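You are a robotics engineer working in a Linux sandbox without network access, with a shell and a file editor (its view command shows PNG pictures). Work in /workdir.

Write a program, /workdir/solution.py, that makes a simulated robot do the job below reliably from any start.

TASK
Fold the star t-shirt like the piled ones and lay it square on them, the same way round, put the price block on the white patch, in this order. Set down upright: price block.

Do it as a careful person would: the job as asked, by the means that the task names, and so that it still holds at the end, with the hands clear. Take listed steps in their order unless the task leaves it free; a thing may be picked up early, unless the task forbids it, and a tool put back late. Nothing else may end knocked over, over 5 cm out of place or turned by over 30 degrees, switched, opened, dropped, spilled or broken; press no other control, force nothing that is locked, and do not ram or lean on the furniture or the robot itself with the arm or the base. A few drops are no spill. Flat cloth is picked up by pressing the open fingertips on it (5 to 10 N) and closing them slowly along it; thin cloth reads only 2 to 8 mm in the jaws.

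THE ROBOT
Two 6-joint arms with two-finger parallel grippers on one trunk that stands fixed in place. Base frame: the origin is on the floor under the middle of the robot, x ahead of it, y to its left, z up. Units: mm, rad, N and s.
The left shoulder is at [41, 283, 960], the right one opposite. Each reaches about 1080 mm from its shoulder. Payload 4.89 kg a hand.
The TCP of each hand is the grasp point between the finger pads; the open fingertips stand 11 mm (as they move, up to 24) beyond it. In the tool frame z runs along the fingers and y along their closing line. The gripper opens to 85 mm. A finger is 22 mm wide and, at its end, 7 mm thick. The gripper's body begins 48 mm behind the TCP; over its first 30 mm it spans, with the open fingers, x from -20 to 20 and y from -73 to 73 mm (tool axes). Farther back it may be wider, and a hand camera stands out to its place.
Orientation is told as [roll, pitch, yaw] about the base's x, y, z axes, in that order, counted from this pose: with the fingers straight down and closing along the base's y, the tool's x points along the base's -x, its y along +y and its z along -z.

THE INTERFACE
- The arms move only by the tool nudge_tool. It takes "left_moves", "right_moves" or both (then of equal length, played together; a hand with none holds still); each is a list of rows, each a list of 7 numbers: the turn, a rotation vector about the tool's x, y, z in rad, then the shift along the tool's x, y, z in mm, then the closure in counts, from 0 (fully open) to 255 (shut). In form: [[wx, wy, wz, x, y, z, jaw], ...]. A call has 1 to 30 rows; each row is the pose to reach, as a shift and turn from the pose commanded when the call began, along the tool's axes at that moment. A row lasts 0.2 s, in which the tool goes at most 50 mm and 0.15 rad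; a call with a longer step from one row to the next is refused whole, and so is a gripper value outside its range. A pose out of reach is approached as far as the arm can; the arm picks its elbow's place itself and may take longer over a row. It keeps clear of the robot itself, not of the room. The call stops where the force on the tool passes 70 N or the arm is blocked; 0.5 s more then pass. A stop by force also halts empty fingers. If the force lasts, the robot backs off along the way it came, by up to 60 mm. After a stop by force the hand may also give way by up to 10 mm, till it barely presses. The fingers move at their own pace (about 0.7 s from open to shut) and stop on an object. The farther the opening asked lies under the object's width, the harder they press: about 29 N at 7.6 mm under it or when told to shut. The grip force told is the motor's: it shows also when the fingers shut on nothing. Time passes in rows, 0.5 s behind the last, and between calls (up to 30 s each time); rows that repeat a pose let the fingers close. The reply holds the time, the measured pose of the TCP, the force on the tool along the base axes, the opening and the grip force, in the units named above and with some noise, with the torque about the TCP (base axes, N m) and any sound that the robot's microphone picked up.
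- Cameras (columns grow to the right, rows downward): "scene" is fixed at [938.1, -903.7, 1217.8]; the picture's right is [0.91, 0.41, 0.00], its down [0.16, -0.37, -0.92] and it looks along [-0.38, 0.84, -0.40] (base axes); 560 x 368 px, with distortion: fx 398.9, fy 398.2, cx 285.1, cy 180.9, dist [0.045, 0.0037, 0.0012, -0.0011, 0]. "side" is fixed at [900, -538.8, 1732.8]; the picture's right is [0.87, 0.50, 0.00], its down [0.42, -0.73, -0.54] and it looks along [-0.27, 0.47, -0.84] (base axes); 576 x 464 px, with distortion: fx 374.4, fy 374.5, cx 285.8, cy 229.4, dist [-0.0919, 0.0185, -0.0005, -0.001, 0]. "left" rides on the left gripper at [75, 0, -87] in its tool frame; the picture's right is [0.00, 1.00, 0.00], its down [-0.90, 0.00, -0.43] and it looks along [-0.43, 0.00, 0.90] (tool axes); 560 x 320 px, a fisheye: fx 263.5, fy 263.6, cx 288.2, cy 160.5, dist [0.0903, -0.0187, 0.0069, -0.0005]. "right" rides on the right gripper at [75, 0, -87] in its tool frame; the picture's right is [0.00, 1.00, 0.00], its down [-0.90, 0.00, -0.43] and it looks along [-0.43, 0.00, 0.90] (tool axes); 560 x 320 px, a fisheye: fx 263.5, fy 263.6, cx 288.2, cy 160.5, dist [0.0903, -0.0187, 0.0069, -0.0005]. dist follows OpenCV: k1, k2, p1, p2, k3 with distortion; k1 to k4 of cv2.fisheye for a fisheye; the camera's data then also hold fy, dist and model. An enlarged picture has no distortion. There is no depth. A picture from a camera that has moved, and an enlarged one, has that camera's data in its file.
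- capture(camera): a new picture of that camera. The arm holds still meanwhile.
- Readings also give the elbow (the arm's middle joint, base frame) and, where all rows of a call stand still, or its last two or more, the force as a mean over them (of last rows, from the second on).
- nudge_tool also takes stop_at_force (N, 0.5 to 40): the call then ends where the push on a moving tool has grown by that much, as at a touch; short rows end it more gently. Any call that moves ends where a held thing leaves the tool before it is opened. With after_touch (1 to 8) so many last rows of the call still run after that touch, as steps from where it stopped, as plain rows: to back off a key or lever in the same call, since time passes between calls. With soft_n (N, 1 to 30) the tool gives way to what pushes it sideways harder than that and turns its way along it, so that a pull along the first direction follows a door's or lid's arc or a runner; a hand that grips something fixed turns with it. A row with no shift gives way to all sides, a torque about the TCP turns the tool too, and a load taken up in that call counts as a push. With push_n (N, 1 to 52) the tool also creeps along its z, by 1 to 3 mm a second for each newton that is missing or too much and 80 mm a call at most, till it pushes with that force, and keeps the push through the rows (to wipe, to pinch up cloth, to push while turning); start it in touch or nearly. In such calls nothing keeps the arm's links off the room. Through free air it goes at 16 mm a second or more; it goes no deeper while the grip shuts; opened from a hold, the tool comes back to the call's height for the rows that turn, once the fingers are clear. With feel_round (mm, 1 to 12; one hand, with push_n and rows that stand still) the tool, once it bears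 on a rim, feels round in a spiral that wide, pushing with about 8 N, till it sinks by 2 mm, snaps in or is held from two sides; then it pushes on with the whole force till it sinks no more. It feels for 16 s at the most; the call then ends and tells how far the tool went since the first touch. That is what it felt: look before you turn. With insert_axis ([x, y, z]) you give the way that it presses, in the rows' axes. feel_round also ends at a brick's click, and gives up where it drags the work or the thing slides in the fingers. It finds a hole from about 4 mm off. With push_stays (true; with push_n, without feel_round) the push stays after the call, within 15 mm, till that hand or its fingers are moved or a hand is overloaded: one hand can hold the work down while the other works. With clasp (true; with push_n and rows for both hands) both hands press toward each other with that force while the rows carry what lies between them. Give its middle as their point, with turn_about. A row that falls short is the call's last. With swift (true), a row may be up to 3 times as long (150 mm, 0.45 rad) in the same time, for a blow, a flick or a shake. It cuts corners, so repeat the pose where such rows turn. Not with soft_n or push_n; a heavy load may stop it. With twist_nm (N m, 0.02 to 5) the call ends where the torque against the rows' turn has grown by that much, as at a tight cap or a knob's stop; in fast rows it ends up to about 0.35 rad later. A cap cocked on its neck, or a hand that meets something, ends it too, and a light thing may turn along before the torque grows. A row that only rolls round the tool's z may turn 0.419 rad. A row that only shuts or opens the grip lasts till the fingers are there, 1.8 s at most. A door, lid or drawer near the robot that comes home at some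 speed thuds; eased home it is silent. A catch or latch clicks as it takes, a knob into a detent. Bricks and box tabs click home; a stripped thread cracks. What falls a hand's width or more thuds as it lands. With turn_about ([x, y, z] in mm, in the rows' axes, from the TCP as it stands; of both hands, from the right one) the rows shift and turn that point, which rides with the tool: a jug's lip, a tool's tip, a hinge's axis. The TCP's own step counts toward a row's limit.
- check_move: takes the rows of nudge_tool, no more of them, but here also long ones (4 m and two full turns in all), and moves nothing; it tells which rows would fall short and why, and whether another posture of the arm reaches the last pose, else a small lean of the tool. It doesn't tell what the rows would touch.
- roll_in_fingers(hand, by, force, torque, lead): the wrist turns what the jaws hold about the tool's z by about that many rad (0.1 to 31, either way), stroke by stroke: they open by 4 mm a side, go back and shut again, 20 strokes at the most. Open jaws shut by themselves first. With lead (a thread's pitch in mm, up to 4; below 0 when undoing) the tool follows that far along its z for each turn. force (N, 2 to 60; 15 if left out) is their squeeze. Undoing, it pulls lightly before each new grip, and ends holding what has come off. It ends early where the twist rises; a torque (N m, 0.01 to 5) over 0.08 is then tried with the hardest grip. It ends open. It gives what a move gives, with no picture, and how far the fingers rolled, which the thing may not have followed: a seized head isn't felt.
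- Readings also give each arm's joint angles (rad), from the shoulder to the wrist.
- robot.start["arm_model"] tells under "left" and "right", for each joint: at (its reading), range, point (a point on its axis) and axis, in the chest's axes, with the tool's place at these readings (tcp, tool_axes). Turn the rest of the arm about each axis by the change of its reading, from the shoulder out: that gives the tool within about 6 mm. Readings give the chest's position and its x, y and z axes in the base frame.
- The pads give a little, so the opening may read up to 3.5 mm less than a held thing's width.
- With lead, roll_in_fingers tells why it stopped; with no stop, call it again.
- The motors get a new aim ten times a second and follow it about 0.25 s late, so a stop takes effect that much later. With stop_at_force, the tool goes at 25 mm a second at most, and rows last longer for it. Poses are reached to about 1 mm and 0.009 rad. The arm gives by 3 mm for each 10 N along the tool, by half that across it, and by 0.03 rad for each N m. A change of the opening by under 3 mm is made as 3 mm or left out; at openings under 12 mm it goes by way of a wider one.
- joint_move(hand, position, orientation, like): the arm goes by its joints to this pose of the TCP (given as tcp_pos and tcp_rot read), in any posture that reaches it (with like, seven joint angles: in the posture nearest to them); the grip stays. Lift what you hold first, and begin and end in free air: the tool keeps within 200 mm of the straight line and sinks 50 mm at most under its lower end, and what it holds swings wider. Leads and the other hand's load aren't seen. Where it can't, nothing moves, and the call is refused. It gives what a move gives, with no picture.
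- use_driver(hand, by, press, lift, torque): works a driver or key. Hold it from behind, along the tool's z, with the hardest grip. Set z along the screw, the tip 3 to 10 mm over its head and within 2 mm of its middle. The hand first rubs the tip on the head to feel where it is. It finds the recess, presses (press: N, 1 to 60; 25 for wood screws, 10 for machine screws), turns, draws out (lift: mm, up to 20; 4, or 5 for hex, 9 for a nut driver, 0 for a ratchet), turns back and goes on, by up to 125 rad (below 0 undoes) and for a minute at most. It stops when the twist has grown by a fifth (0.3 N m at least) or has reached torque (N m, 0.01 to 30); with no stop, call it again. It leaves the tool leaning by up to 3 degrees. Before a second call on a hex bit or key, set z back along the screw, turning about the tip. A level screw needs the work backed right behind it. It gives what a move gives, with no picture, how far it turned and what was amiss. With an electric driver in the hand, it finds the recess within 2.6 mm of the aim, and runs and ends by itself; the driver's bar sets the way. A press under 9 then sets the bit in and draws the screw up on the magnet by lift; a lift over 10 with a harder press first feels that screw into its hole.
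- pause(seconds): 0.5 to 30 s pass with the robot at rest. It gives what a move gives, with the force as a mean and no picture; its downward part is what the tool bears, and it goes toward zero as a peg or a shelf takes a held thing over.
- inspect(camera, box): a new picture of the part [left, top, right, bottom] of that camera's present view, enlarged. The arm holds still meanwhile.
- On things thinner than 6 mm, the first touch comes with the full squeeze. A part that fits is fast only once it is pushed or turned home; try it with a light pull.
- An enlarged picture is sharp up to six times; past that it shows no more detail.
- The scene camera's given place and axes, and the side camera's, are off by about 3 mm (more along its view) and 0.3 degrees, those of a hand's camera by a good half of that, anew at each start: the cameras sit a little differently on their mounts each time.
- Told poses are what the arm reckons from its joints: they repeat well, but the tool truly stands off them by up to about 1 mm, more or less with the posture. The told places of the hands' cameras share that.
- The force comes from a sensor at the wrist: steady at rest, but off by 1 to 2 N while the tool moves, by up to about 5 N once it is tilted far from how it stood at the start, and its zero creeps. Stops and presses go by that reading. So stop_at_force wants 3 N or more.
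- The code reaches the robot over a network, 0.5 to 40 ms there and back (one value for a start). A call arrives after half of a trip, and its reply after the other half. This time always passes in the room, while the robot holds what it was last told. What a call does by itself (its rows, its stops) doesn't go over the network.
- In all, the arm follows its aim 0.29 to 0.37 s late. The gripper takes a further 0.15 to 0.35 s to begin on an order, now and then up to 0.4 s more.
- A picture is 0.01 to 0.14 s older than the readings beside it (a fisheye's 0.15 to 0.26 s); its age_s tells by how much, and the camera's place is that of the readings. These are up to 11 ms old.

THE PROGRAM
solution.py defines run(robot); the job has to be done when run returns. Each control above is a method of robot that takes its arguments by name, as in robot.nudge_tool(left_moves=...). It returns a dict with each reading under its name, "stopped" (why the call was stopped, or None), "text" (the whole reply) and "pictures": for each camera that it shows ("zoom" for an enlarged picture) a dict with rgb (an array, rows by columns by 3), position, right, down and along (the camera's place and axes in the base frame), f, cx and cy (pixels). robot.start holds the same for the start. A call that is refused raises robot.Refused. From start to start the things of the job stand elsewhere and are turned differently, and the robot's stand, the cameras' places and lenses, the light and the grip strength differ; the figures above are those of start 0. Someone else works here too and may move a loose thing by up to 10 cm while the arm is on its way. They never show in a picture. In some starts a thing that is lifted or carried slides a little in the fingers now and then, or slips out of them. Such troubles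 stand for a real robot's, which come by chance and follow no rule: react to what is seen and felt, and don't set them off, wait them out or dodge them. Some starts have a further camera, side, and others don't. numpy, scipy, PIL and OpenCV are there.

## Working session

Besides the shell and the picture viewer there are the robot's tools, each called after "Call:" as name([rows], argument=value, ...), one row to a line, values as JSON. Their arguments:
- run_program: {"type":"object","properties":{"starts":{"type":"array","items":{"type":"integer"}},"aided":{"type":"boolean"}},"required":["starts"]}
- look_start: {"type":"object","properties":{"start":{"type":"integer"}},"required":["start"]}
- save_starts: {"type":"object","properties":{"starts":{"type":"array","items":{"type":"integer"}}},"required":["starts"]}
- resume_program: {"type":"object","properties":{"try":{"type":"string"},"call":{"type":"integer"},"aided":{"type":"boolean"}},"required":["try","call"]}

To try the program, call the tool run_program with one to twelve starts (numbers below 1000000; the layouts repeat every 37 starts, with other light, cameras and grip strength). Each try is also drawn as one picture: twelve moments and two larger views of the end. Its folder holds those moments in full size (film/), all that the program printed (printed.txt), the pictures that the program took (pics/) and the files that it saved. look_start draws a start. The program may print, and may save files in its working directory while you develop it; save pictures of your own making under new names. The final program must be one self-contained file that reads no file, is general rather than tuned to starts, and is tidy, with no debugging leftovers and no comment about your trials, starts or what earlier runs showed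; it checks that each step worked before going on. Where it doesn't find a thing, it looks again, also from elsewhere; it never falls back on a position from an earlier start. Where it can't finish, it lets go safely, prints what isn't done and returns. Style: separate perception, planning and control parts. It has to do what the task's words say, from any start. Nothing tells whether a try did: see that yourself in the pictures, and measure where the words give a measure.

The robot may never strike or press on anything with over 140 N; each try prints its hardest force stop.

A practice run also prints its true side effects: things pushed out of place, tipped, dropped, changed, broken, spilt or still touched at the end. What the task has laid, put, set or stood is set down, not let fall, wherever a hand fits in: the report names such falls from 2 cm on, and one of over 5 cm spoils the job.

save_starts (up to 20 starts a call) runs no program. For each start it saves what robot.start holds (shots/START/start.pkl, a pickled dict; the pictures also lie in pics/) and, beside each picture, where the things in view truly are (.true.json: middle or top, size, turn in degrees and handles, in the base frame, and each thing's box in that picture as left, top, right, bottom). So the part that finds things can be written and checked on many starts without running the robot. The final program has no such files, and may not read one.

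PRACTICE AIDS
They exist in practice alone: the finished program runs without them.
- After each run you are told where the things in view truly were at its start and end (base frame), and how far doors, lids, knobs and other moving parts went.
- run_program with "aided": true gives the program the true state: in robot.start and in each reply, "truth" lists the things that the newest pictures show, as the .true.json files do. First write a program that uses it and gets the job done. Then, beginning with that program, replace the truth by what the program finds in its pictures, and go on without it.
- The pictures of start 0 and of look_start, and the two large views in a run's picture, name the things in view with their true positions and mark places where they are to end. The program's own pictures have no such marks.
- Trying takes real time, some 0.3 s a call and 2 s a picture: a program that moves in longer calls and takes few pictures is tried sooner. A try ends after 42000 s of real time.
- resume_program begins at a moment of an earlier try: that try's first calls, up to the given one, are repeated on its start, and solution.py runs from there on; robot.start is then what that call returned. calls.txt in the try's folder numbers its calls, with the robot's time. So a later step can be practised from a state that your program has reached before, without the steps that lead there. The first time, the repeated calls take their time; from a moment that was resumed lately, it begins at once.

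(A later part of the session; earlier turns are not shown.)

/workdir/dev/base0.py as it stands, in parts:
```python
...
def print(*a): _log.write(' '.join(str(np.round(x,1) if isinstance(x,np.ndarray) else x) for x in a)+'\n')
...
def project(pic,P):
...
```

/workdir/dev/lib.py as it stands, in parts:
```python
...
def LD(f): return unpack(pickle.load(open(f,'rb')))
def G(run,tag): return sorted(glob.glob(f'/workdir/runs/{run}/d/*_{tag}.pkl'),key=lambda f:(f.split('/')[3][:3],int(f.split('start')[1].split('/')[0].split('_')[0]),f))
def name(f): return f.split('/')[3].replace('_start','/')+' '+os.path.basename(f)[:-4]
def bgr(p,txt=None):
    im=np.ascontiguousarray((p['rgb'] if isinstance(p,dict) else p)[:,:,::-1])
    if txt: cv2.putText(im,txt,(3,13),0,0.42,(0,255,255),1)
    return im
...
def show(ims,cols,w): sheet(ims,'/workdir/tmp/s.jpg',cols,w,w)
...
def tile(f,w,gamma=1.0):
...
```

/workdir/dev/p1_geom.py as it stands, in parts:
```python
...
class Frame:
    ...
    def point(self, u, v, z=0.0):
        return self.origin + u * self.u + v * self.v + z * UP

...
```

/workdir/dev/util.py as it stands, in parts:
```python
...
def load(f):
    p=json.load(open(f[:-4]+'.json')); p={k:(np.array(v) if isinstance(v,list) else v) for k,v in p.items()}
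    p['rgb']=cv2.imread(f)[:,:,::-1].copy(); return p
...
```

View /workdir/tmp/s.jpg

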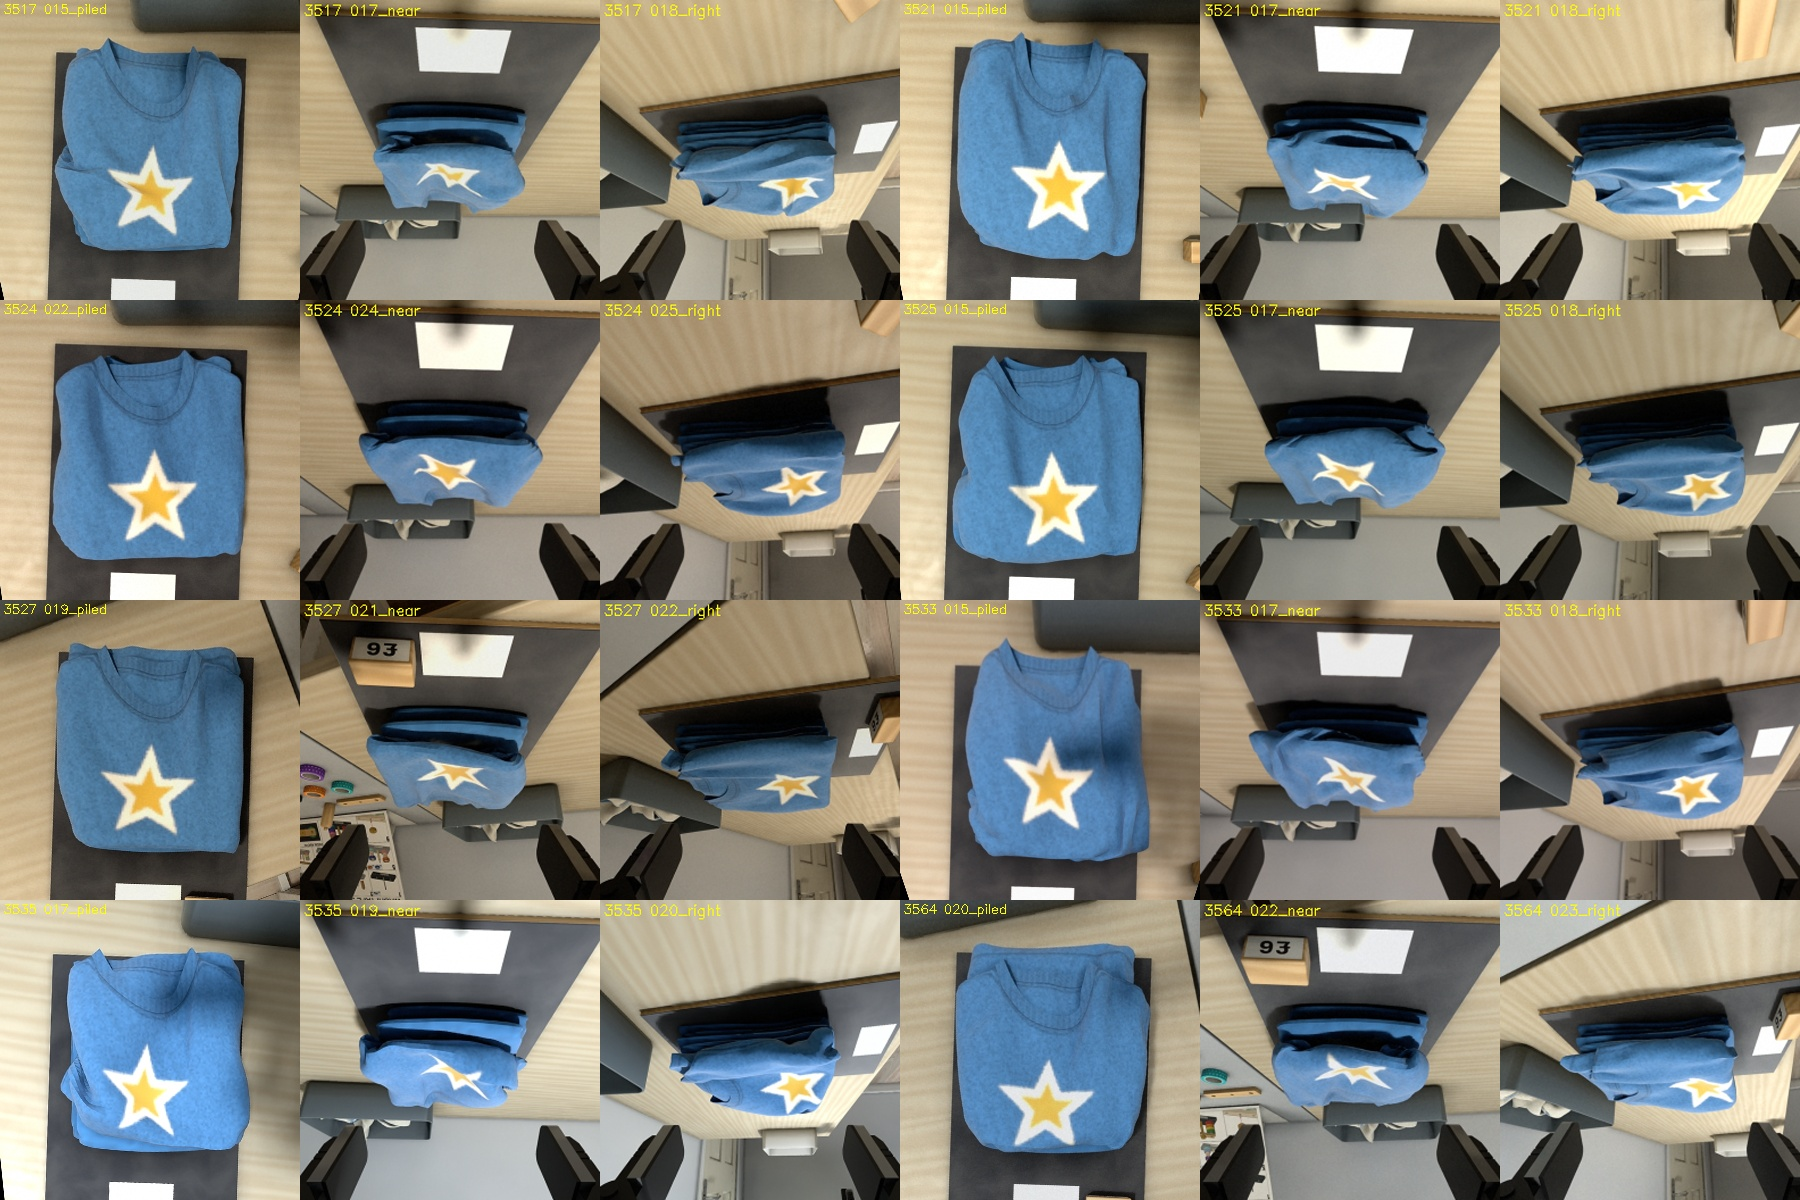

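```bash
cd /workdir; grep -h -E "PILED truth|^pat" runs/026_*/log.txt | cut -c1-260; python3 - <<'E'
import json,glob
for t in json.load(open(glob.glob('/workdir/shots/0/pics/*side.true.json')[0]))['things']: print(t)
E
```

```text
PILED truth [[-100, -81], [91, -94], [120, 82], [-93, 65]] None top 54.98 neck [115.2, 0.1] own [[102, -5], [75, -90], [36, 15], [20, 2]] pile [([6.0, -1.0], 0), ([16.0, 1.0], -3)]
PILED truth [[-108, -83], [113, -77], [111, 83], [-89, 73]] None top 49.75 neck [122.5, -0.7] own [[37, -26], [83, -44], [42, 32], [28, -12]] pile [([4.0, 1.0], -1), ([14.0, 4.0], -4)]
PILED truth [[-96, 93], [-107, -96], [98, -91], [92, 86]] None top 49.87 neck [99.6, 11.3] own [[52, 9], [82, -48], [8, 18], [-7, -9]] pile [([4.0, -2.0], -1), ([14.0, 0.0], -3)]
PILED truth [[-100, 97], [-107, -87], [106, -70], [87, 76]] None top 51.61 neck [93.4, 16.1] own [[41, -25], [92, -61], [6, 25], [-9, 9]] pile [([5.0, -0.0], -1), ([16.0, 4.0], -3)]
PILED truth [[-105, -90], [115, -90], [125, 91], [-89, 79]] None top 45.21 neck [106.8, 2.9] own [[112, 20], [104, -63], [27, 21], [16, -4]] pile [([11.0, 0.0], -1), ([18.0, 7.0], -3)]
pat 13.08
pat 10.58
pat 12.18
pat 15.18
pat 12.78
PILED truth [[-105, -88], [114, -89], [123, 92], [-89, 80]] None top 39.21 neck [105.8, 5.7] own [[112, 22], [104, -63], [27, 22], [16, -4]] pile [([11.0, 0.0], -1), ([18.0, 7.0], -3)]
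PILED truth [[-107, 73], [-101, -109], [89, -81], [110, 72]] None top 56.25 neck [114.7, 7.7] own [[23, -43], [54, -73], [36, -58], [22, -9]] pile [([6.0, 1.0], -1), ([17.0, 7.0], -3)]
pat 9.91
pat 12.21
pat 13.31
pat 19.8
pat 13.41
PILED truth [[-105, 76], [-101, -106], [88, -83], [107, 74]] None top 50.25 neck [112.7, 7.8] own [[23, -43], [53, -73], [34, -59], [22, -9]] pile [([6.0, 1.0], -1), ([17.0, 7.0], -3)]
PILED truth [[-75, 72], [-99, -99], [94, -101], [102, 82]] None top 53.73 neck [104.6, 4.1] own [[104, -13], [83, -82], [-4, 5], [35, -2]] pile [([5.0, -3.0], 0), ([18.0, 4.0], -3)]
pat 11.82
pat 9.12
pat 7.82
pat 16.42
pat 9.84
PILED truth [[-78, 73], [-95, -106], [91, -105], [99, 84]] None top 45.73 neck [101.6, 4.4] own [[102, -11], [82, -84], [-4, 5], [35, -2]] pile [([5.0, -3.0], 0), ([18.0, 4.0], -3)]
PILED truth [[-102, -76], [118, -84], [120, 90], [-93, 76]] None top 48.09 neck [89.0, 1.2] own [[105, 2], [93, -65], [16, -78], [10, -18]] pile [([6.0, 1.0], -1), ([17.0, 1.0], -4)]
pat 11.45
pat 10.15
pat 13.34
pat 15.35
pat 14.25
PILED truth [[-91, -86], [110, -92], [116, 93], [-96, 77]] None top 42.09 neck [87.0, 5.9] own [[105, 4], [92, -66], [16, -78], [10, -15]] pile [([6.0, 1.0], -1), ([17.0, 1.0], -4)]
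{'name': 'blue star t-shirt', 'centre': [835.0, 458.0, 778.0], 'corners': [[750.0, 526.0, 757.0], [775.0, 367.0, 753.0], [895.0, 365.0, 755.0], [848.0, 566.0, 749.0]], 'top_z': 864.0, 'own_corners': [[775.0, 491.0, 746.0], [824.0, 464.0, 745.0], [816.0, 362.0, 745.0], [822.0, 558.0, 749.0]], 'lies_open': 0.21, 'neck': [912.0, 412.0, 745.0], 'box': [386, 138, 434, 188]}
{'name': 'price block', 'centre': [723.0, -442.0, 755.0], 'size': [52.0, 26.0, 30.0], 'yaw': 123.0, 'tilt': 0, 'foot_top_z': [740.0, 770.0], 'box': [238, 373, 249, 397]}
{'name': 'white patch', 'top': [652.0, -204.0, 748.0], 'size': [80.0, 45.0], 'yaw': -90.0}
{'name': 'folded blue t-shirt', 'centre': [825.0, -209.0, 779.0], 'size': [189.0, 229.0, 21.0], 'yaw': -89.0, 'tilt': 0, 'foot_top_z': [769.0, 790.0], 'box': [274, 281, 370, 372]}
{'name': 'black stall board', 'centre': [790.0, -204.0, 744.0], 'size': [240.0, 335.0, 8.0], 'yaw': -90.0, 'tilt': 0, 'foot_top_z': [740.0, 748.0], 'box': [236, 259, 386, 392]}
{'name': 'folded blue t-shirt', 'centre': [835.0, -205.0, 758.0], 'size': [189.0, 229.0, 21.0], 'yaw': -91.0, 'tilt': 0, 'foot_top_z': [746.0, 770.0], 'box': [312, 283, 372, 373]}
```

```bash
cd /workdir; cat > tmp/t_pat.py <<'E'
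import sys; sys.path.insert(0,'/workdir/dev')
from lib import *
ims=[]
for s in (3527,3533,3535,3564):
    P=[LD(f) for f in G(f'026_start{s}','piled')]
    print(s,P[0]['frame'].origin[2],[(d['truth']['top_z']-790,d['truth']['centre'][2]-790) for d in P])
    F=P[0]['frame']
    for tag in('near','right'):
        for f in G(f'026_start{s}',tag):
            pic=LD(f)['pic']
            px=project(pic,[F.point(a,b,c) for a in(-115,115) for b in(-100,100) for c in(-30,45)])
            lo=np.maximum(px.min(0),0).astype(int); hi=px.max(0).astype(int)
            im=pic['rgb'][lo[1]:hi[1],lo[0]:hi[0]][::-1,::-1]
            im=(255*(im/255.)**0.7).astype(np.uint8)
            k=470/im.shape[1]; ims.append(bgr(cv2.resize(im,None,fx=k,fy=k,interpolation=cv2.INTER_AREA),name(f)[4:]))
show(ims,4,470)
E
python3 tmp/t_pat.py
```

```text
3527 785.7915637120376 [(41.0, 13.0), (35.0, 11.0)]
3533 787.7515784105206 [(54.0, 17.0), (48.0, 14.0)]
3535 788.2677988009054 [(52.0, 15.0), (44.0, 13.0)]
3564 786.9089310422994 [(45.0, 15.0), (39.0, 12.0)]
```

View /workdir/tmp/s.jpg

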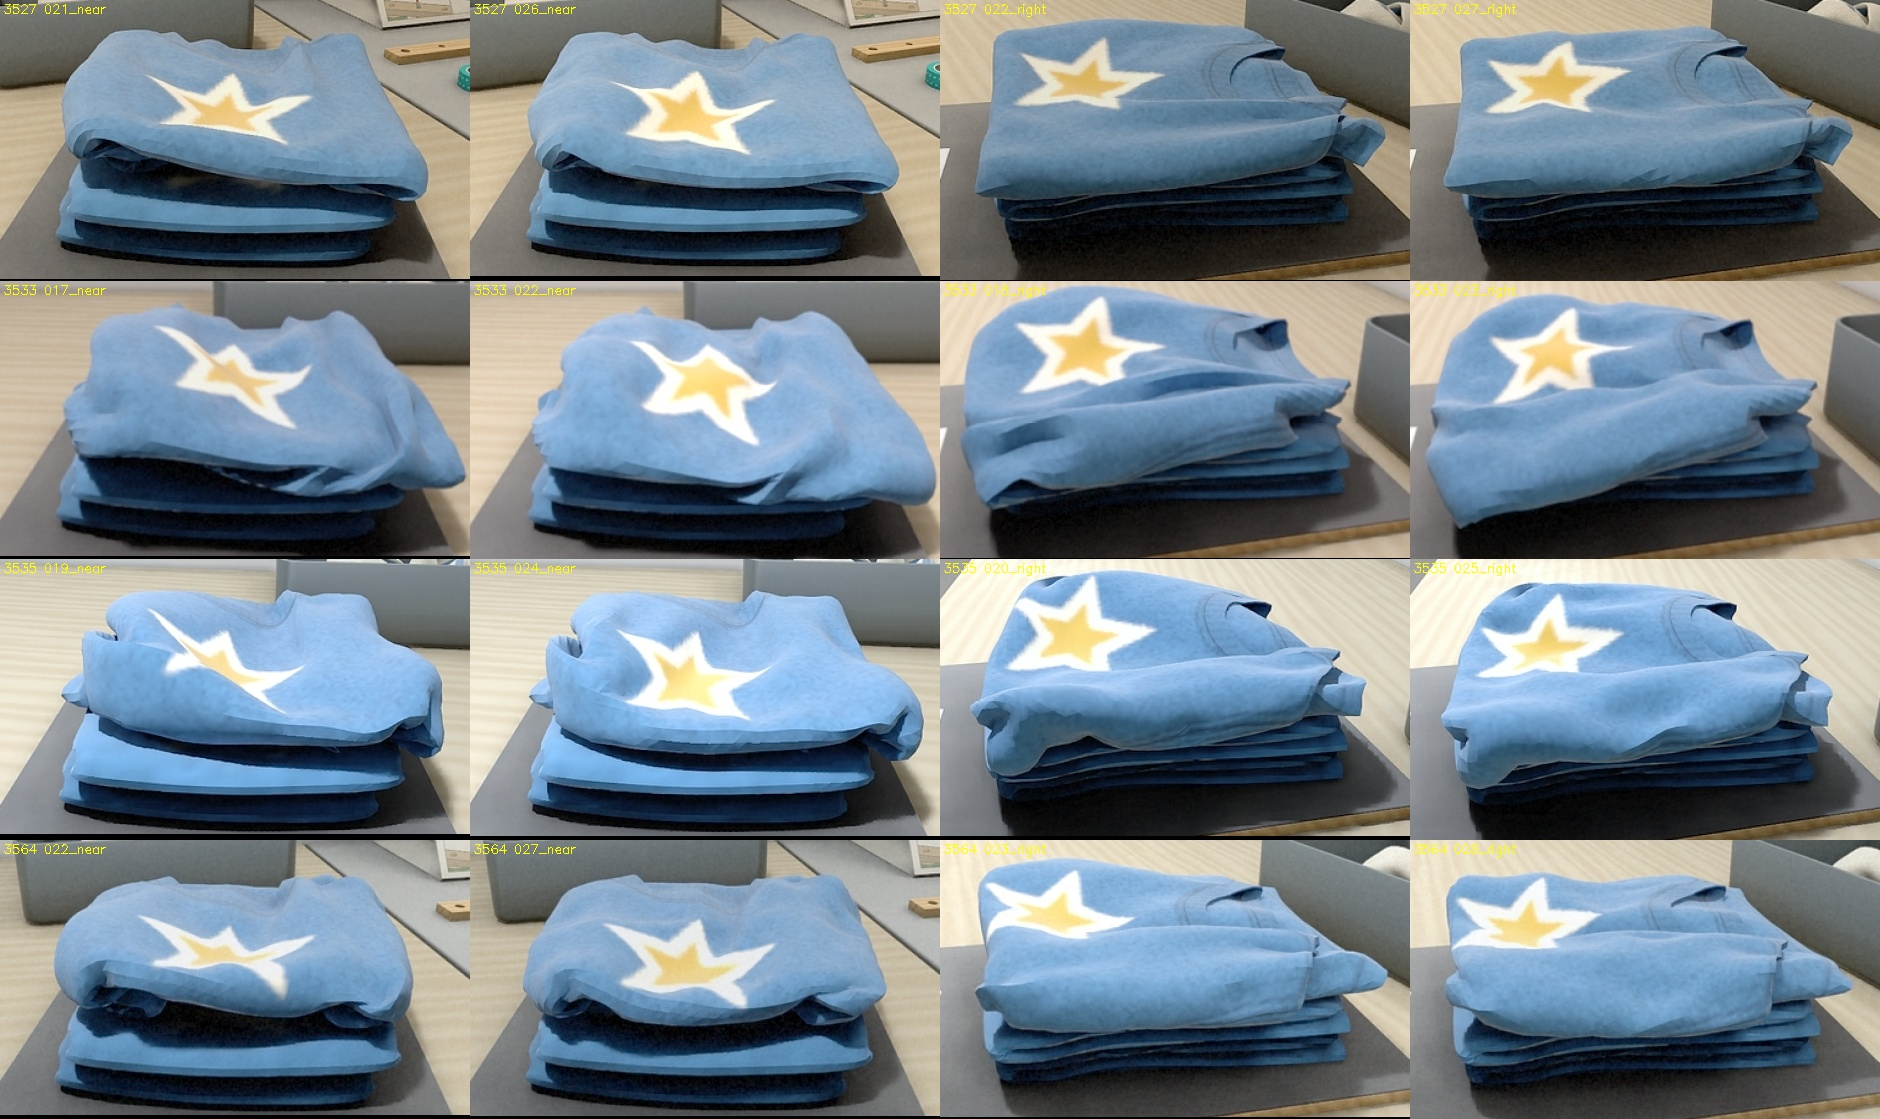

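```bash
cd /workdir; grep -h "   truth" runs/026_start35{27,33,35,64,24}/log.txt | cut -c1-150; echo; awk '/== lay_on_pile/,/== slide_board|== return_tub/' runs/026_start3535/log.txt | cut -c1-170 | head -70; grep -E "^== " -A1 runs/026_start3524/log.txt | cut -c1-30 | tr '\n' ' '; python3 -c "
import pickle;s=pickle.load(open('/workdir/shots/0/start.pkl','rb'));print(s['arm_model']['right'])"
```

```text
   truth [[140, 414], [264, 604], [41, 518], [342, 168], [125, 270]] 0.63 top 87.0
   truth [[236, 606], [-12, 595], [82, 277], [373, 308], [151, 184]] 0.84 top 23.0
   truth [[317, 243], [29, 246], [18, 307], [361, 359], [181, 245]] 0.51 top 31.0
   truth [[317, 243], [29, 246], [18, 307], [361, 359], [181, 245]] 0.51 top 31.0
   truth [[279, -35], [241, -109], [201, -2], [180, -22], [268, -48]] 0.3 top 91.0
   truth [[279, -33], [241, -109], [201, -1], [180, -22], [268, -45]] 0.3 top 85.0
   truth [[169, 415], [298, 599], [31, 495], [358, 140], [122, 248]] 0.68 top 81.0
   truth [[223, 607], [28, 589], [92, 269], [329, 325], [122, 180]] 0.75 top 31.0
   truth [[326, 276], [53, 263], [92, 279], [357, 318], [169, 203]] 0.43 top 37.0
   truth [[326, 276], [53, 263], [92, 279], [357, 318], [169, 203]] 0.43 top 37.0
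   truth [[244, -52], [274, -82], [257, -67], [244, -18], [336, -2]] 0.29 top 104.0
   truth [[244, -52], [273, -82], [255, -68], [244, -18], [334, -2]] 0.3 top 98.0
   truth [[150, 402], [308, 601], [14, 481], [347, 140], [116, 237]] 0.68 top 62.0
   truth [[297, 584], [4, 593], [89, 253], [392, 272], [161, 167]] 0.9 top 21.0
   truth [[335, 257], [38, 242], [3, 345], [371, 349], [181, 243]] 0.52 top 32.0
   truth [[335, 257], [38, 242], [3, 345], [371, 349], [181, 243]] 0.52 top 32.0
   truth [[329, 264], [53, 252], [3, 352], [365, 357], [173, 245]] 0.49 top 34.0
   truth [[320, 59], [307, -12], [211, 66], [251, 62], [319, 76]] 0.27 top 102.0
   truth [[318, 61], [306, -14], [211, 66], [251, 62], [316, 76]] 0.28 top 94.0
   truth [[204, 421], [273, 603], [19, 471], [369, 149], [137, 235]] 0.71 top 75.0
   truth [[203, 422], [272, 603], [19, 475], [360, 150], [128, 242]] 0.71 top 75.0
   truth [[200, 578], [16, 582], [96, 260], [376, 305], [148, 188]] 0.77 top 38.0
   truth [[352, 242], [44, 236], [56, 317], [351, 348], [175, 253]] 0.49 top 32.0
   truth [[352, 242], [44, 236], [56, 317], [351, 348], [175, 253]] 0.49 top 32.0
   truth [[294, -35], [268, -99], [190, -95], [197, -35], [278, -33]] 0.3 top 95.0
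   truth [[294, -33], [267, -100], [190, -95], [197, -32], [277, -28]] 0.31 top 89.0
   truth [[184, 423], [291, 599], [31, 498], [349, 139], [120, 251]] 0.69 top 77.0
   truth [[272, 612], [-15, 585], [89, 271], [386, 300], [152, 188]] 0.86 top 26.0
   truth [[336, 249], [38, 265], [54, 312], [359, 354], [167, 243]] 0.48 top 35.0
   truth [[336, 249], [38, 265], [54, 312], [359, 354], [167, 243]] 0.48 top 35.0
   truth [[168, 426], [304, 599], [12, 484], [329, 162], [114, 241]] 0.69 top 65.0
   truth [[283, 600], [-7, 596], [94, 256], [383, 291], [162, 175]] 0.89 top 27.0
   truth [[339, 262], [38, 242], [16, 310], [345, 333], [182, 244]] 0.5 top 28.0
   truth [[339, 262], [38, 242], [16, 310], [345, 333], [182, 244]] 0.5 top 28.0
   truth [[272, 0], [303, -57], [228, 10], [213, -17], [320, 2]] 0.3 top 98.0

== lay_on_pile
   t=162.0 r=2624 n=6 l:[650, 366, 977] F[0.6, -0.3, 0.0] gap 85.1 r:[821, -210, 1106] F[-0.4, 0.7, 0.6] gap 85.1  
   truth [[335, 257], [38, 242], [3, 345], [371, 349], [181, 243]] 0.52 top 32.0
seek the pile [([870, -213, 788], 6.3), [217.0, 180.0], ([987, -198, 788], 6.3)]
   t=164.7 r=2628 n=10 l:[731, 66, 1164] F[0.2, 0.4, 0.4] gap 85.1 r:[653, -295, 980] F[-0.1, 0.7, 0.8] gap 85.1  
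   truth [[335, 257], [38, 242], [3, 345], [371, 349], [181, 243]] 0.52 top 32.0
seek the star [([830, -42, 741], -90.4), '']
half waist [-219.0, -4.3] top -0.02 end -4.33 b -199.17 218.62
   t=167.6 r=2633 n=11 l:[736, 225, 926] F[0.9, -0.1, -0.2] gap 34.1  
   t=170.1 r=2636 n=8 l:[735, 165, 833] F[0.6, 0.3, 0.1] gap 34.1 r:[733, -16, 835] F[0.0, 1.0, 0.6] gap 41.6  
   t=171.3 r=2657 n=3 l:[736, 165, 769] F[-0.7, 0.0, 13.3] gap 34.3 r:[734, -16, 766] F[0.5, 0.8, 3.0] gap 41.6  
   t=174.6 r=2772 n=9 l:[736, 166, 770] F[-0.3, -0.1, 8.9] gap 4.0 r:[733, -16, 767] F[-0.1, 1.4, 5.7] gap 2.9  
   t=176.3 r=2834 n=5 l:[735, 166, 790] F[1.0, -0.4, -0.4] gap 4.0 r:[732, -16, 788] F[-0.2, 0.9, 0.2] gap 2.9  
pinch True {'left': 0.3, 'right': 0.0}
   t=179.4 r=2863 n=9 l:[736, 176, 921] F[0.8, 0.4, -0.2] gap 40.0 r:[729, -18, 919] F[-0.3, 0.7, 0.0] gap 39.6  
   t=182.9 r=2867 n=14 l:[732, 67, 1167] F[0.6, 0.1, 0.3] gap 85.1 r:[656, -296, 978] F[-0.7, 0.5, -0.1] gap 85.1  
   truth [[329, 264], [53, 252], [3, 352], [365, 357], [173, 245]] 0.49 top 34.0
seek the star [([822, -40, 741], -88.1), '']
half waist [-218.9, -17.2] top -0.15 end -17.19 b -183.0 222.29
   t=185.8 r=2870 n=11 l:[718, 223, 927] F[0.6, 0.3, 0.1] gap 34.1  
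   t=188.8 r=2873 n=7 l:[720, 163, 836] F[0.9, 0.1, 0.0] gap 34.1 r:[726, -9, 833] F[-0.7, 0.6, 0.6] gap 42.5  
   t=190.1 r=2891 n=3 l:[720, 162, 769] F[-0.6, 0.1, 10.0] gap 34.3 r:[726, -9, 766] F[-1.0, 0.5, 5.4] gap 42.9  
   t=193.2 r=3009 n=9 l:[720, 163, 770] F[1.2, -0.5, 7.2] gap 6.4 r:[725, -10, 767] F[0.2, 2.3, 6.3] gap 4.4  
   t=195.6 r=3089 n=5 l:[719, 163, 791] F[0.4, -1.1, -0.7] gap 4.8 r:[725, -10, 788] F[0.2, 1.7, -0.1] gap 4.4  
pinch True {'left': 0.3, 'right': 0.0}
tilts {'left': 0.3, 'right': 0.3}
   t=198.8 r=3190 n=12 l:[831, 168, 1143] F[0.5, -1.6, -0.2] gap 4.8 r:[831, -9, 1143] F[-0.6, 3.0, -0.7] gap 4.4  
tilts {'left': 0.88, 'right': 0.3}
   t=204.2 r=3346 n=22 l:[770, -270, 1162] F[5.5, -0.7, 0.6] gap 4.4 r:[948, -264, 1171] F[-4.7, 0.9, 0.9] gap 4.4  
   t=207.3 r=3444 n=12 l:[751, -63, 971] F[5.9, -2.2, 1.1] gap 4.4 r:[934, -94, 975] F[-5.6, 1.0, 0.9] gap 4.4  
   t=210.5 r=3577 n=11 l:[774, -304, 825] F[3.5, 0.6, 2.8] gap 4.4 r:[958, -283, 832] F[-2.7, 0.7, 0.7] gap 4.4  
   check left hand would fall short: row 7 (row 7: the arm would meet the other arm; short by 23.0 mm and 0.0 rad; no clear posture reaches the last pose from here; it d
   t=213.7 r=3659 n=5 l:[746, -302, 846] F[1.7, -1.0, 1.7] gap 26.4 r:[959, -291, 865] F[-0.6, 0.6, -0.5] gap 26.4  
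   t=215.3 r=3661 n=4 r:[957, -291, 964] F[-0.4, 0.5, -0.1] gap 26.4  
   check left hand would fall short: row 3 (row 3: the arm would meet the other arm; short by 5.0 mm and 0.0 rad; no clear posture reaches the last pose from here; it do
   t=219.4 r=3665 n=17 l:[648, 365, 979] F[0.6, -0.1, 0.0] gap 85.1 r:[822, -212, 1128] F[0.5, 0.8, 0.4] gap 85.1  
   truth [[320, 59], [307, -12], [211, 66], [251, 62], [319, 76]] 0.27 top 102.0
PILED 15.14 star [-5.1, 5.6] -3.75 rim [-109.0, -105.2] [106.3, 95.5]
PILED truth [[-75, 72], [-99, -99], [94, -101], [102, 82]] None top 53.73 neck [104.6, 4.1] own [[104, -13], [83, -82], [-4, 5], [35, -2]] pile [([5.0, -3.0], 0), ([18.0,
   t=221.6 r=3669 n=7 r:[655, -236, 933] F[-0.1, 1.7, 1.1] gap 85.1  
   t=224.4 r=3674 n=11 r:[846, -426, 933] F[-1.0, 0.9, 0.8] gap 85.1  
seek the pile 15.14
   t=227.5 r=3680 n=11 r:[796, -275, 866] F[0.1, -0.3, 1.3] gap 40.0  
   t=230.4 r=3770 n=2 r:[796, -276, 820] F[-0.4, 0.4, 3.2] gap 40.5 stopped in row 2 (right hand): the force on the tool changed by as much as was asked; the  
pat 11.82
   t=231.5 r=3817 n=2 r:[796, -276, 868] F[0.1, 0.5, -0.4] gap 40.0  
   t=232.6 r=3819 n=2 r:[790, -221, 868] F[-0.4, 0.8, 0.1] gap 40.0  
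   t=235.6 r=3927 n=2 r:[791, -221, 818] F[-1.1, -0.5, 3.4] gap 40.5 stopped in row 2 (right hand): the force on the tool changed by as much as was asked; the  
pat 9.12
   t=236.7 r=3965 n=2 r:[790, -222, 867] F[-0.2, 1.0, -0.3] gap 40.0  
   t=237.8 r=3966 n=2 r:[783, -166, 868] F[-0.5, 0.8, -0.1] gap 40.0  
   t=240.9 r=4055 n=2 r:[783, -167, 816] F[-0.9, 0.8, 2.3] gap 40.5 stopped in row 2 (right hand): the force on the tool changed by as much as was asked; the  
pat 7.82
   t=242.0 r=4095 n=2 r:[783, -166, 868] F[-0.5, 0.7, -0.5] gap 40.0  
   t=243.0 r=4096 n=2 r:[861, -149, 868] F[0.0, 0.7, 0.3] gap 40.0  
   t=245.9 r=4198 n=2 r:[862, -148, 825] F[-1.0, 1.0, 3.5] gap 40.5 stopped in row 2 (right hand): the force on the tool changed by as much as was asked; the  
pat 16.42
   t=246.7 r=4237 n=1 r:[862, -148, 867] F[-0.7, 1.5, 0.1] gap 40.0  
   t=248.0 r=4242 n=3 r:[877, -277, 867] F[-0.6, 0.9, 0.3] gap 40.0  
   t=251.0 r=4317 n=2 r:[877, -278, 818] F[-0.3, 0.3, 2.3] gap 40.0 stopped in row 2 (right hand): the force on the tool changed by as much as was asked; the  
pat 9.84
   t=252.1 r=4354 n=2 r:[876, -277, 868] F[-0.5, 0.3, -0.6] gap 40.0  
   t=254.4 r=4358 n=8 l:[649, 364, 979] F[0.3, 0.5, 0.5] gap 85.1 r:[821, -212, 1130] F[-0.4, 0.3, 0.0] gap 85.1  
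   truth [[318, 61], [306, -14], [211, 66], [251, 62], [316, 76]] 0.28 top 94.0
PILED 15.43 star [-5.6, 6.2] -3.72 rim [-109.0, -105.5] [104.3, 95.4]
PILED truth [[-78, 73], [-95, -106], [91, -105], [99, 84]] None top 45.73 neck [101.6, 4.4] own [[102, -11], [82, -84], [-4, 5], [35, -2]] pile [([5.0, -3.0], 0), ([18.0,
   t=256.5 r=4362 n=7 r:[654, -235, 934] F[-0.4, 1.5, 1.7] gap 85.1  
   t=259.4 r=4366 n=11 r:[844, -427, 934] F[-0.8, 0.3, 0.3] gap 85.1  
seek the pile 15.43
== slide_board
== survey    t=2.8 r=2 n=10 l:[510, 400, -- == make_room    t=25.8 r=31 n=11 l:[637, 16 -- == pick_up    t=40.1 r=125 n=8 l:[726, 48 -- == take_corners    t=48.9 r=414 n=19 l:[654, - -- == lay_askew    t=85.7 r=1344 n=12 l:[468,  -- == lay_flat tilts {'right': 0.0} -- == double_up    t=122.7 r=2056 n=13 l:[649, -- == slide_board == lay_on_pile    t=154.9 r=2839 n=13 l:[501, -- == pick_up    t=159.4 r=2847 n=4 l:[633,  -- == take_corners    t=176.7 r=3214 n=14 l:[655, -- == lay_askew    t=217.9 r=4140 n=12 l:[467, -- == lay_flat tilts {'right': 0.0} -- == double_up    t=255.2 r=5057 n=13 l:[649, -- == slide_board == lay_on_pile    t=283.0 r=5702 n=13 l:[501, -- == slide_board == return_tub    t=329.6 r=6536 n=13 l:[658, -- == place_block    t=347.4 r=6559 n=9 l:[501,  -- == withdraw    t=372.0 r=6650 n=5 l:[501,  {'at': [0.24731, 0.1014, 0.0, 1.68896, 1.79071, 1.5708, 0.24731], 'range': [[-2.96706, 2.96706], [-1.65806, 1.95477], [0.0, 0.0], [0.03491, 2.86234], [-1.15192, 4.76475], [-2.96706, 2.96706], [-3.05433, 3.05433]], 'point': [[60.0, -420.0, 0.0], [26.2, -286.2, 0.0], [26.2, -286.2, 0.0], [100.0, -402.7, 422.8], [471.0, -309.1, 337.4], [439.9, -185.9, 337.4], [536.9, -161.4, 237.5]], 'axis': [[0.0, 0.0, 1.0], [-0.2447, 0.9696, 0.0], [0.0, 0.0, 0.0], [-0.2447, 0.9696, 0.0], [0.2447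, -0.9696, 0.0], [-0.9696, -0.2447, -0.0002], [0.0002, 0.0001, -1.0]], 'slides': [False, False, False, False, False, False, False], 'tcp': [536.9, -161.4, 95.4], 'tool_axes': [[-1.0, 0.0, -0.0002], [0.0, 1.0, 0.0001], [0.0002, 0.0001, -1.0]]}
```

```bash
cd /workdir; cat > tmp/t_v.py <<'E'
import sys; sys.path.insert(0,'/workdir/dev')
from lib import *
ims=[]
for r in('025_start3496','025_start3507','026_start3517','026_start3533','026_start3564','026_start3527'):
    last=''
    for f in sorted(glob.glob(f'/workdir/runs/{r}/d/*.pkl')):
        tag=os.path.basename(f)[4:-4]
        if tag in('lay_flat','lay_askew','double_up') and tag!=last: ims.append(tile(f,300))
        last=tag
show(ims,6,300)
E
python3 tmp/t_v.py
```

```text
(no output)
```

View /workdir/tmp/s.jpg

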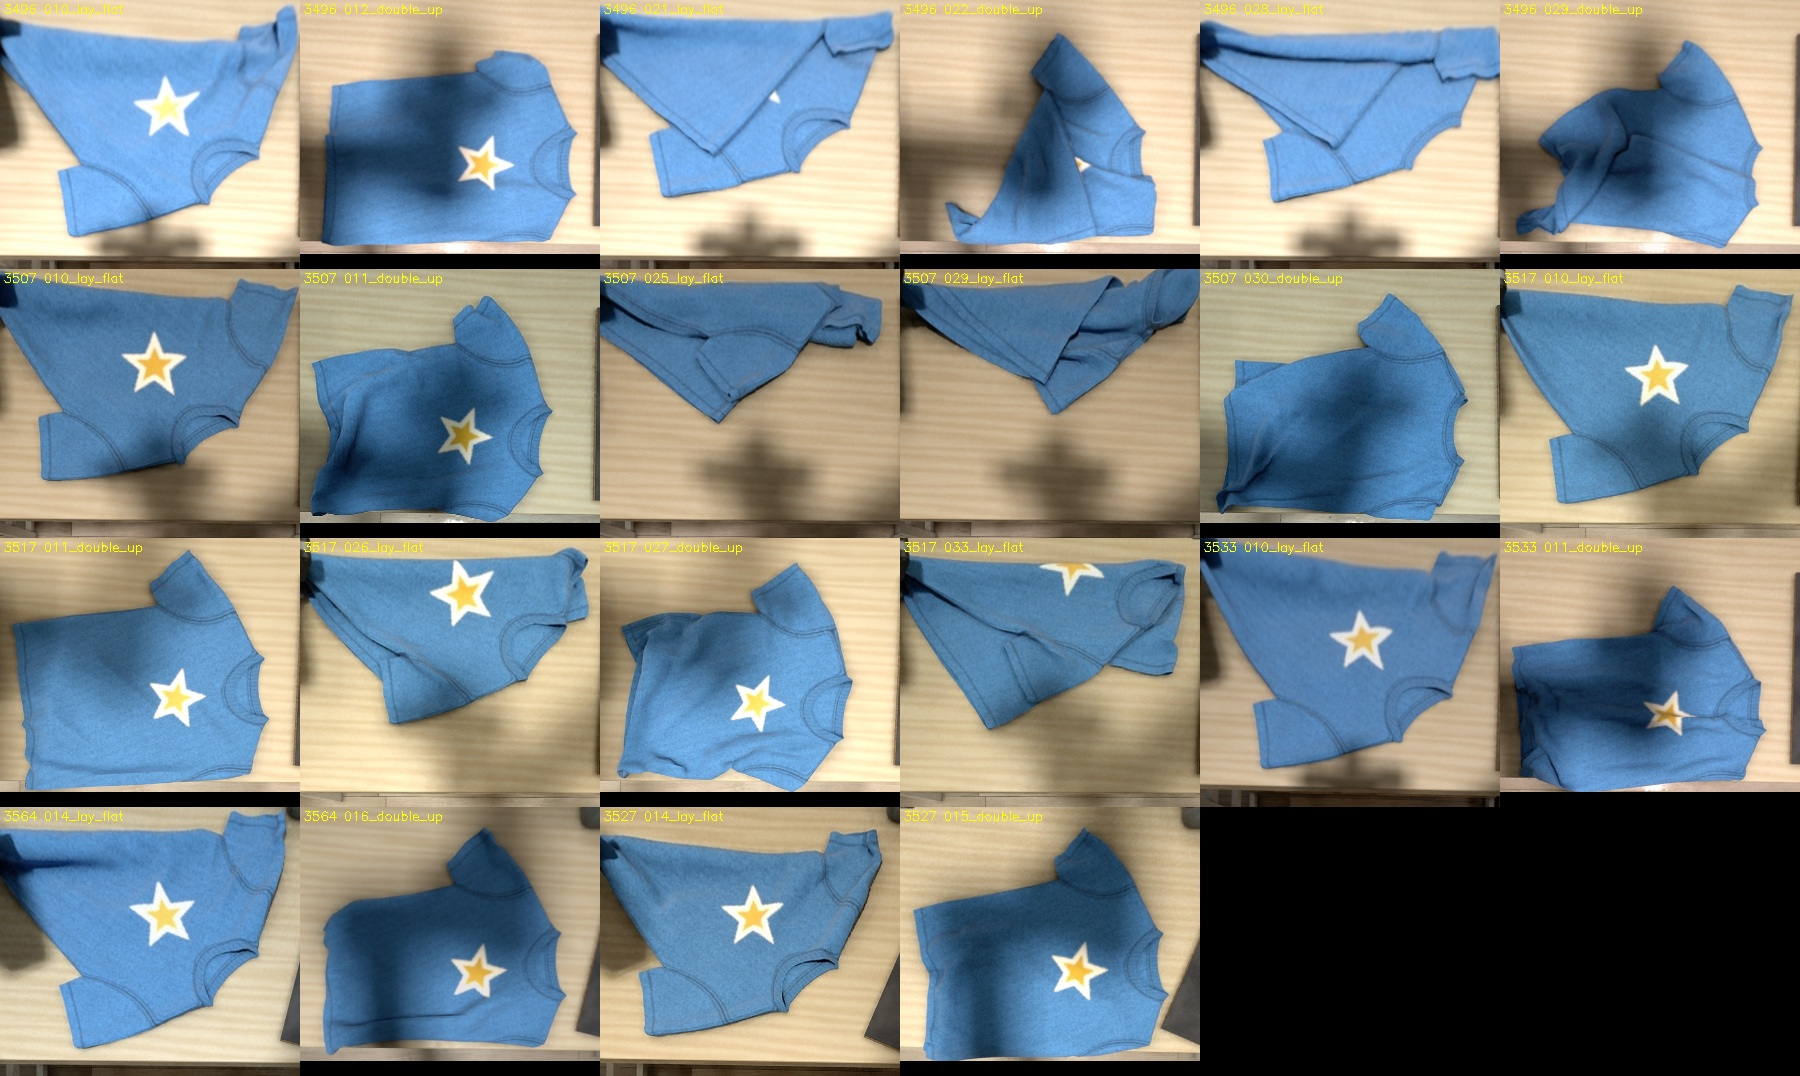

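```bash
cd /workdir; cat dev/fake2.py | head -70; cat dev/build.sh
```

```text
"""kinematic stub for the final structure"""
import sys,os,json,glob,numpy as np
_a=sys.argv; sys.argv=sys.argv[:1]
src=open('/workdir/dev/fake.py').read(); exec(src[:src.index('def hook(s)')].replace("exec(open('/workdir/dev/p1_geom.py').read())","exec(open('/workdir/dev/f1_geom.py').read())"))
def truth(i):
    th={}
    for f in glob.glob(f'/workdir/shots/{i%37}/pics/*.true.json'):
        for t in json.load(open(f))['things']: th[t['name']]=t
    return th
class Robot(Fake):
    def check_move(s,left_moves=None,right_moves=None):
        f=lambda m:m and [x for a,b in zip([[0]*7]+m[:-1],m) for x in((np.array(a)+b)/2,b)]
        return Fake.check_move(s,f(left_moves),f(right_moves))
    def nudge_tool(s,left_moves=None,right_moves=None,**o):
        k={'push_n':1} if 'push_n' in o else {}
        stop=None
        if o.get('stop_at_force')==4 and s.ns['_STAGE'][0] in('slide_board','survey'):
            h='right' if right_moves else 'left'; m=right_moves or left_moves; p,R=s.pose[h]; g=85*(1-m[0][6]/255); dz=p[2]+R[2,2]*s.ns['tip_reach'](g)-11*abs(R[2,0])-740
            s.pose[h]=(p-[0,0,dz],R); m[:]=[[0]*6+m[0][6:]]; stop='touch'
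        r=Fake.nudge_tool(s,left_moves,right_moves,**k); s.st['right_wrist_force']=r['right_wrist_force']=[0,0,5 if k else 0]
        if s.ns['_STAGE'][0]=='place_block' and r['right_finger_gap']<5: s.st['right_finger_gap']=r['right_finger_gap']=26
        if s.ns['_STAGE'][0]=='take_corners' and r['left_finger_gap']<5: s.st['left_finger_gap']=r['left_finger_gap']=2.5
        r['text']=''; r['stopped']=stop; return r
for i in map(int,_a[1:]):
    d=f'/workdir/tmp/fake/x_start{i}'; os.makedirs(d,exist_ok=True); os.chdir(d)
    ns={}; exec(compile(open('/workdir/solution.py').read(),'solution.py','exec'),ns)
    ns['SAVE']=lambda *a,**k:None; ns['print']=ns['LOG']
    F=ns['Frame']; th=truth(i); pa=th['white patch']; B=F(pa['top'],np.radians(pa['yaw']+90)); A=np.pi/4 if abs(B.angle)>0.5 else 0
    T=F([*pa['top'][:2],740],A).at(-60,0); J=ns['_J']
    tub=th.get('white tub') or dict(centre=th['blue star t-shirt']['centre'],yaw=np.degrees(A)-90+(i*17%50-25)); home=F([*tub['centre'][:2],740],A+wrap(np.radians(tub['yaw']+90)-A,np.pi))
    cnt={}
    def n(k): cnt[k]=cnt.get(k,0)+1; return cnt[k]
    ns['find_board']=lambda pics:(F(B.origin-[0,0,4],B.angle),35)
    ns['Rig'].feel_height0=ns['Rig'].feel_height; ns['Rig'].feel_height=lambda r,h,p:(r.feel_height0(h,p),740.)[1]
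    ns['find_edge']=lambda v:T.at(0,300) if n('e')==1 else T.at(200,865,-np.pi/2)
    P=F(B.point(169,-5,40),B.angle); SH=[0]; ns['find_pile']=lambda v:(P.at(0,SH[0]),np.array([220,184]),P.at(117,SH[0]))
    _bp=ns['board_push']
    def bp(a,b,d): SH[0]+=d; r=_bp(a,b,d); ns['LOG']('tilts push',round(d),round(float(np.arccos(-r[1][2,2])),2),r[0][0]); return r
    ns['board_push']=bp
    ns['find_tub']=lambda v:[home,J[0].site.tub_aside() if J[0].site.tub_home else 0][n('t') in(2,3)]
    ns['find_patch']=lambda v:B.at(0,SH[0])
    b=th['price block']; blk=F([*b['centre'][:2],740],A+wrap(np.radians(b['yaw']+90)-A,np.pi))
    BL=[blk]; ns['find_block']=lambda v:BL[0] if BL[0] is blk else B.at(0,SH[0]+BL[0]); _mb=ns['Job'].move_block
    def mb(j,b,spot): _mb(j,b,spot); BL[0]=B.local(spot.origin)[1]-SH[0]
    ns['Job'].move_block=mb
    ns['misfit']=lambda v,s:5.0 if n('m')>int(os.environ.get('REDO',0)) else 40.
    ns['lowest_tip']=lambda pics,top,fl,sl:top-[0,0,270 if (n('h')-1)//2%2==0 else 440]+[10,10,0]
    def star(v,about): return v.frame.under(J[0].site.table.point(150,165),about-v.frame.angle) if ns['_STAGE'][0] in('double_up','lay_flat') else G[0].at(224,0)
    G=[None]; _h=ns['half_lay']
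    _d=ns['Job'].double_up
    def du(j,sh): f=_d(j,sh); G[0]=T.under(f.origin,f.angle-T.angle).at(0,-8); ns['LOG']('tilts fold',T.local(f.origin).round(),round(f.angle-T.angle+np.pi/2,2)); return f
    ns['Job'].double_up=du; ns['find_star']=star
    class Sil:
        def __init__(s,v,within=True): s.view=v; s.area=25000 if n('s')==1 else 0
        def middle(s): return J[0].site.tub.origin
        def fit(s,shape,about):
            l,r=J[0].rig.tip('left'),ENDS[0]; phi=bearing(l-r)-np.pi/2-T.angle
            return T.under((l+r)/2,phi).at(-180,-135,np.radians(-139)),(1.0 if n('f')%2 else 0.5)
        def rim_in(s,f):
            lo=-435 if ns['_STAGE'][0]=='double_up' else -224; t=np.linspace(0,1,120)
            return np.vstack([np.c_[lo*t,t*0+158],np.c_[lo*t,t*0-140],np.c_[t*0+lo,-140+298*t],np.c_[t*0-5,-140+298*t]])
    ns['Silhouette']=Sil; ENDS=[None]; _l=ns['Rig'].let_go
    def lg(r,hs,gap): ENDS[0]=r.tip('right'); return _l(r,hs,gap)
    ns['Rig'].let_go=lg
    import time; t0=time.time(); r=Robot(i,ns); ns.pop('EXPERIMENT',0); ns['PASSES']=1+int(os.environ.get('REDO',0)); ns['run'](r)
    log=open('log.txt').read().split('\n')
    print(i,'t',r.st['t'],'cpu',round(time.time()-t0),'bad',len(r.bad),r.bad[:3],[l[6:] for l in log if l.startswith('tilts')],[l for l in log if 'Not done' in l or 'anew' in l or l.startswith('The')],'\n'.join(log[-6:]) if any('Traceback' in l for l in log) else '',flush=True)
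#!/bin/bash
cd /workdir/dev; cat "$@" > ../solution.py; python3 -m py_compile ../solution.py && echo built
```

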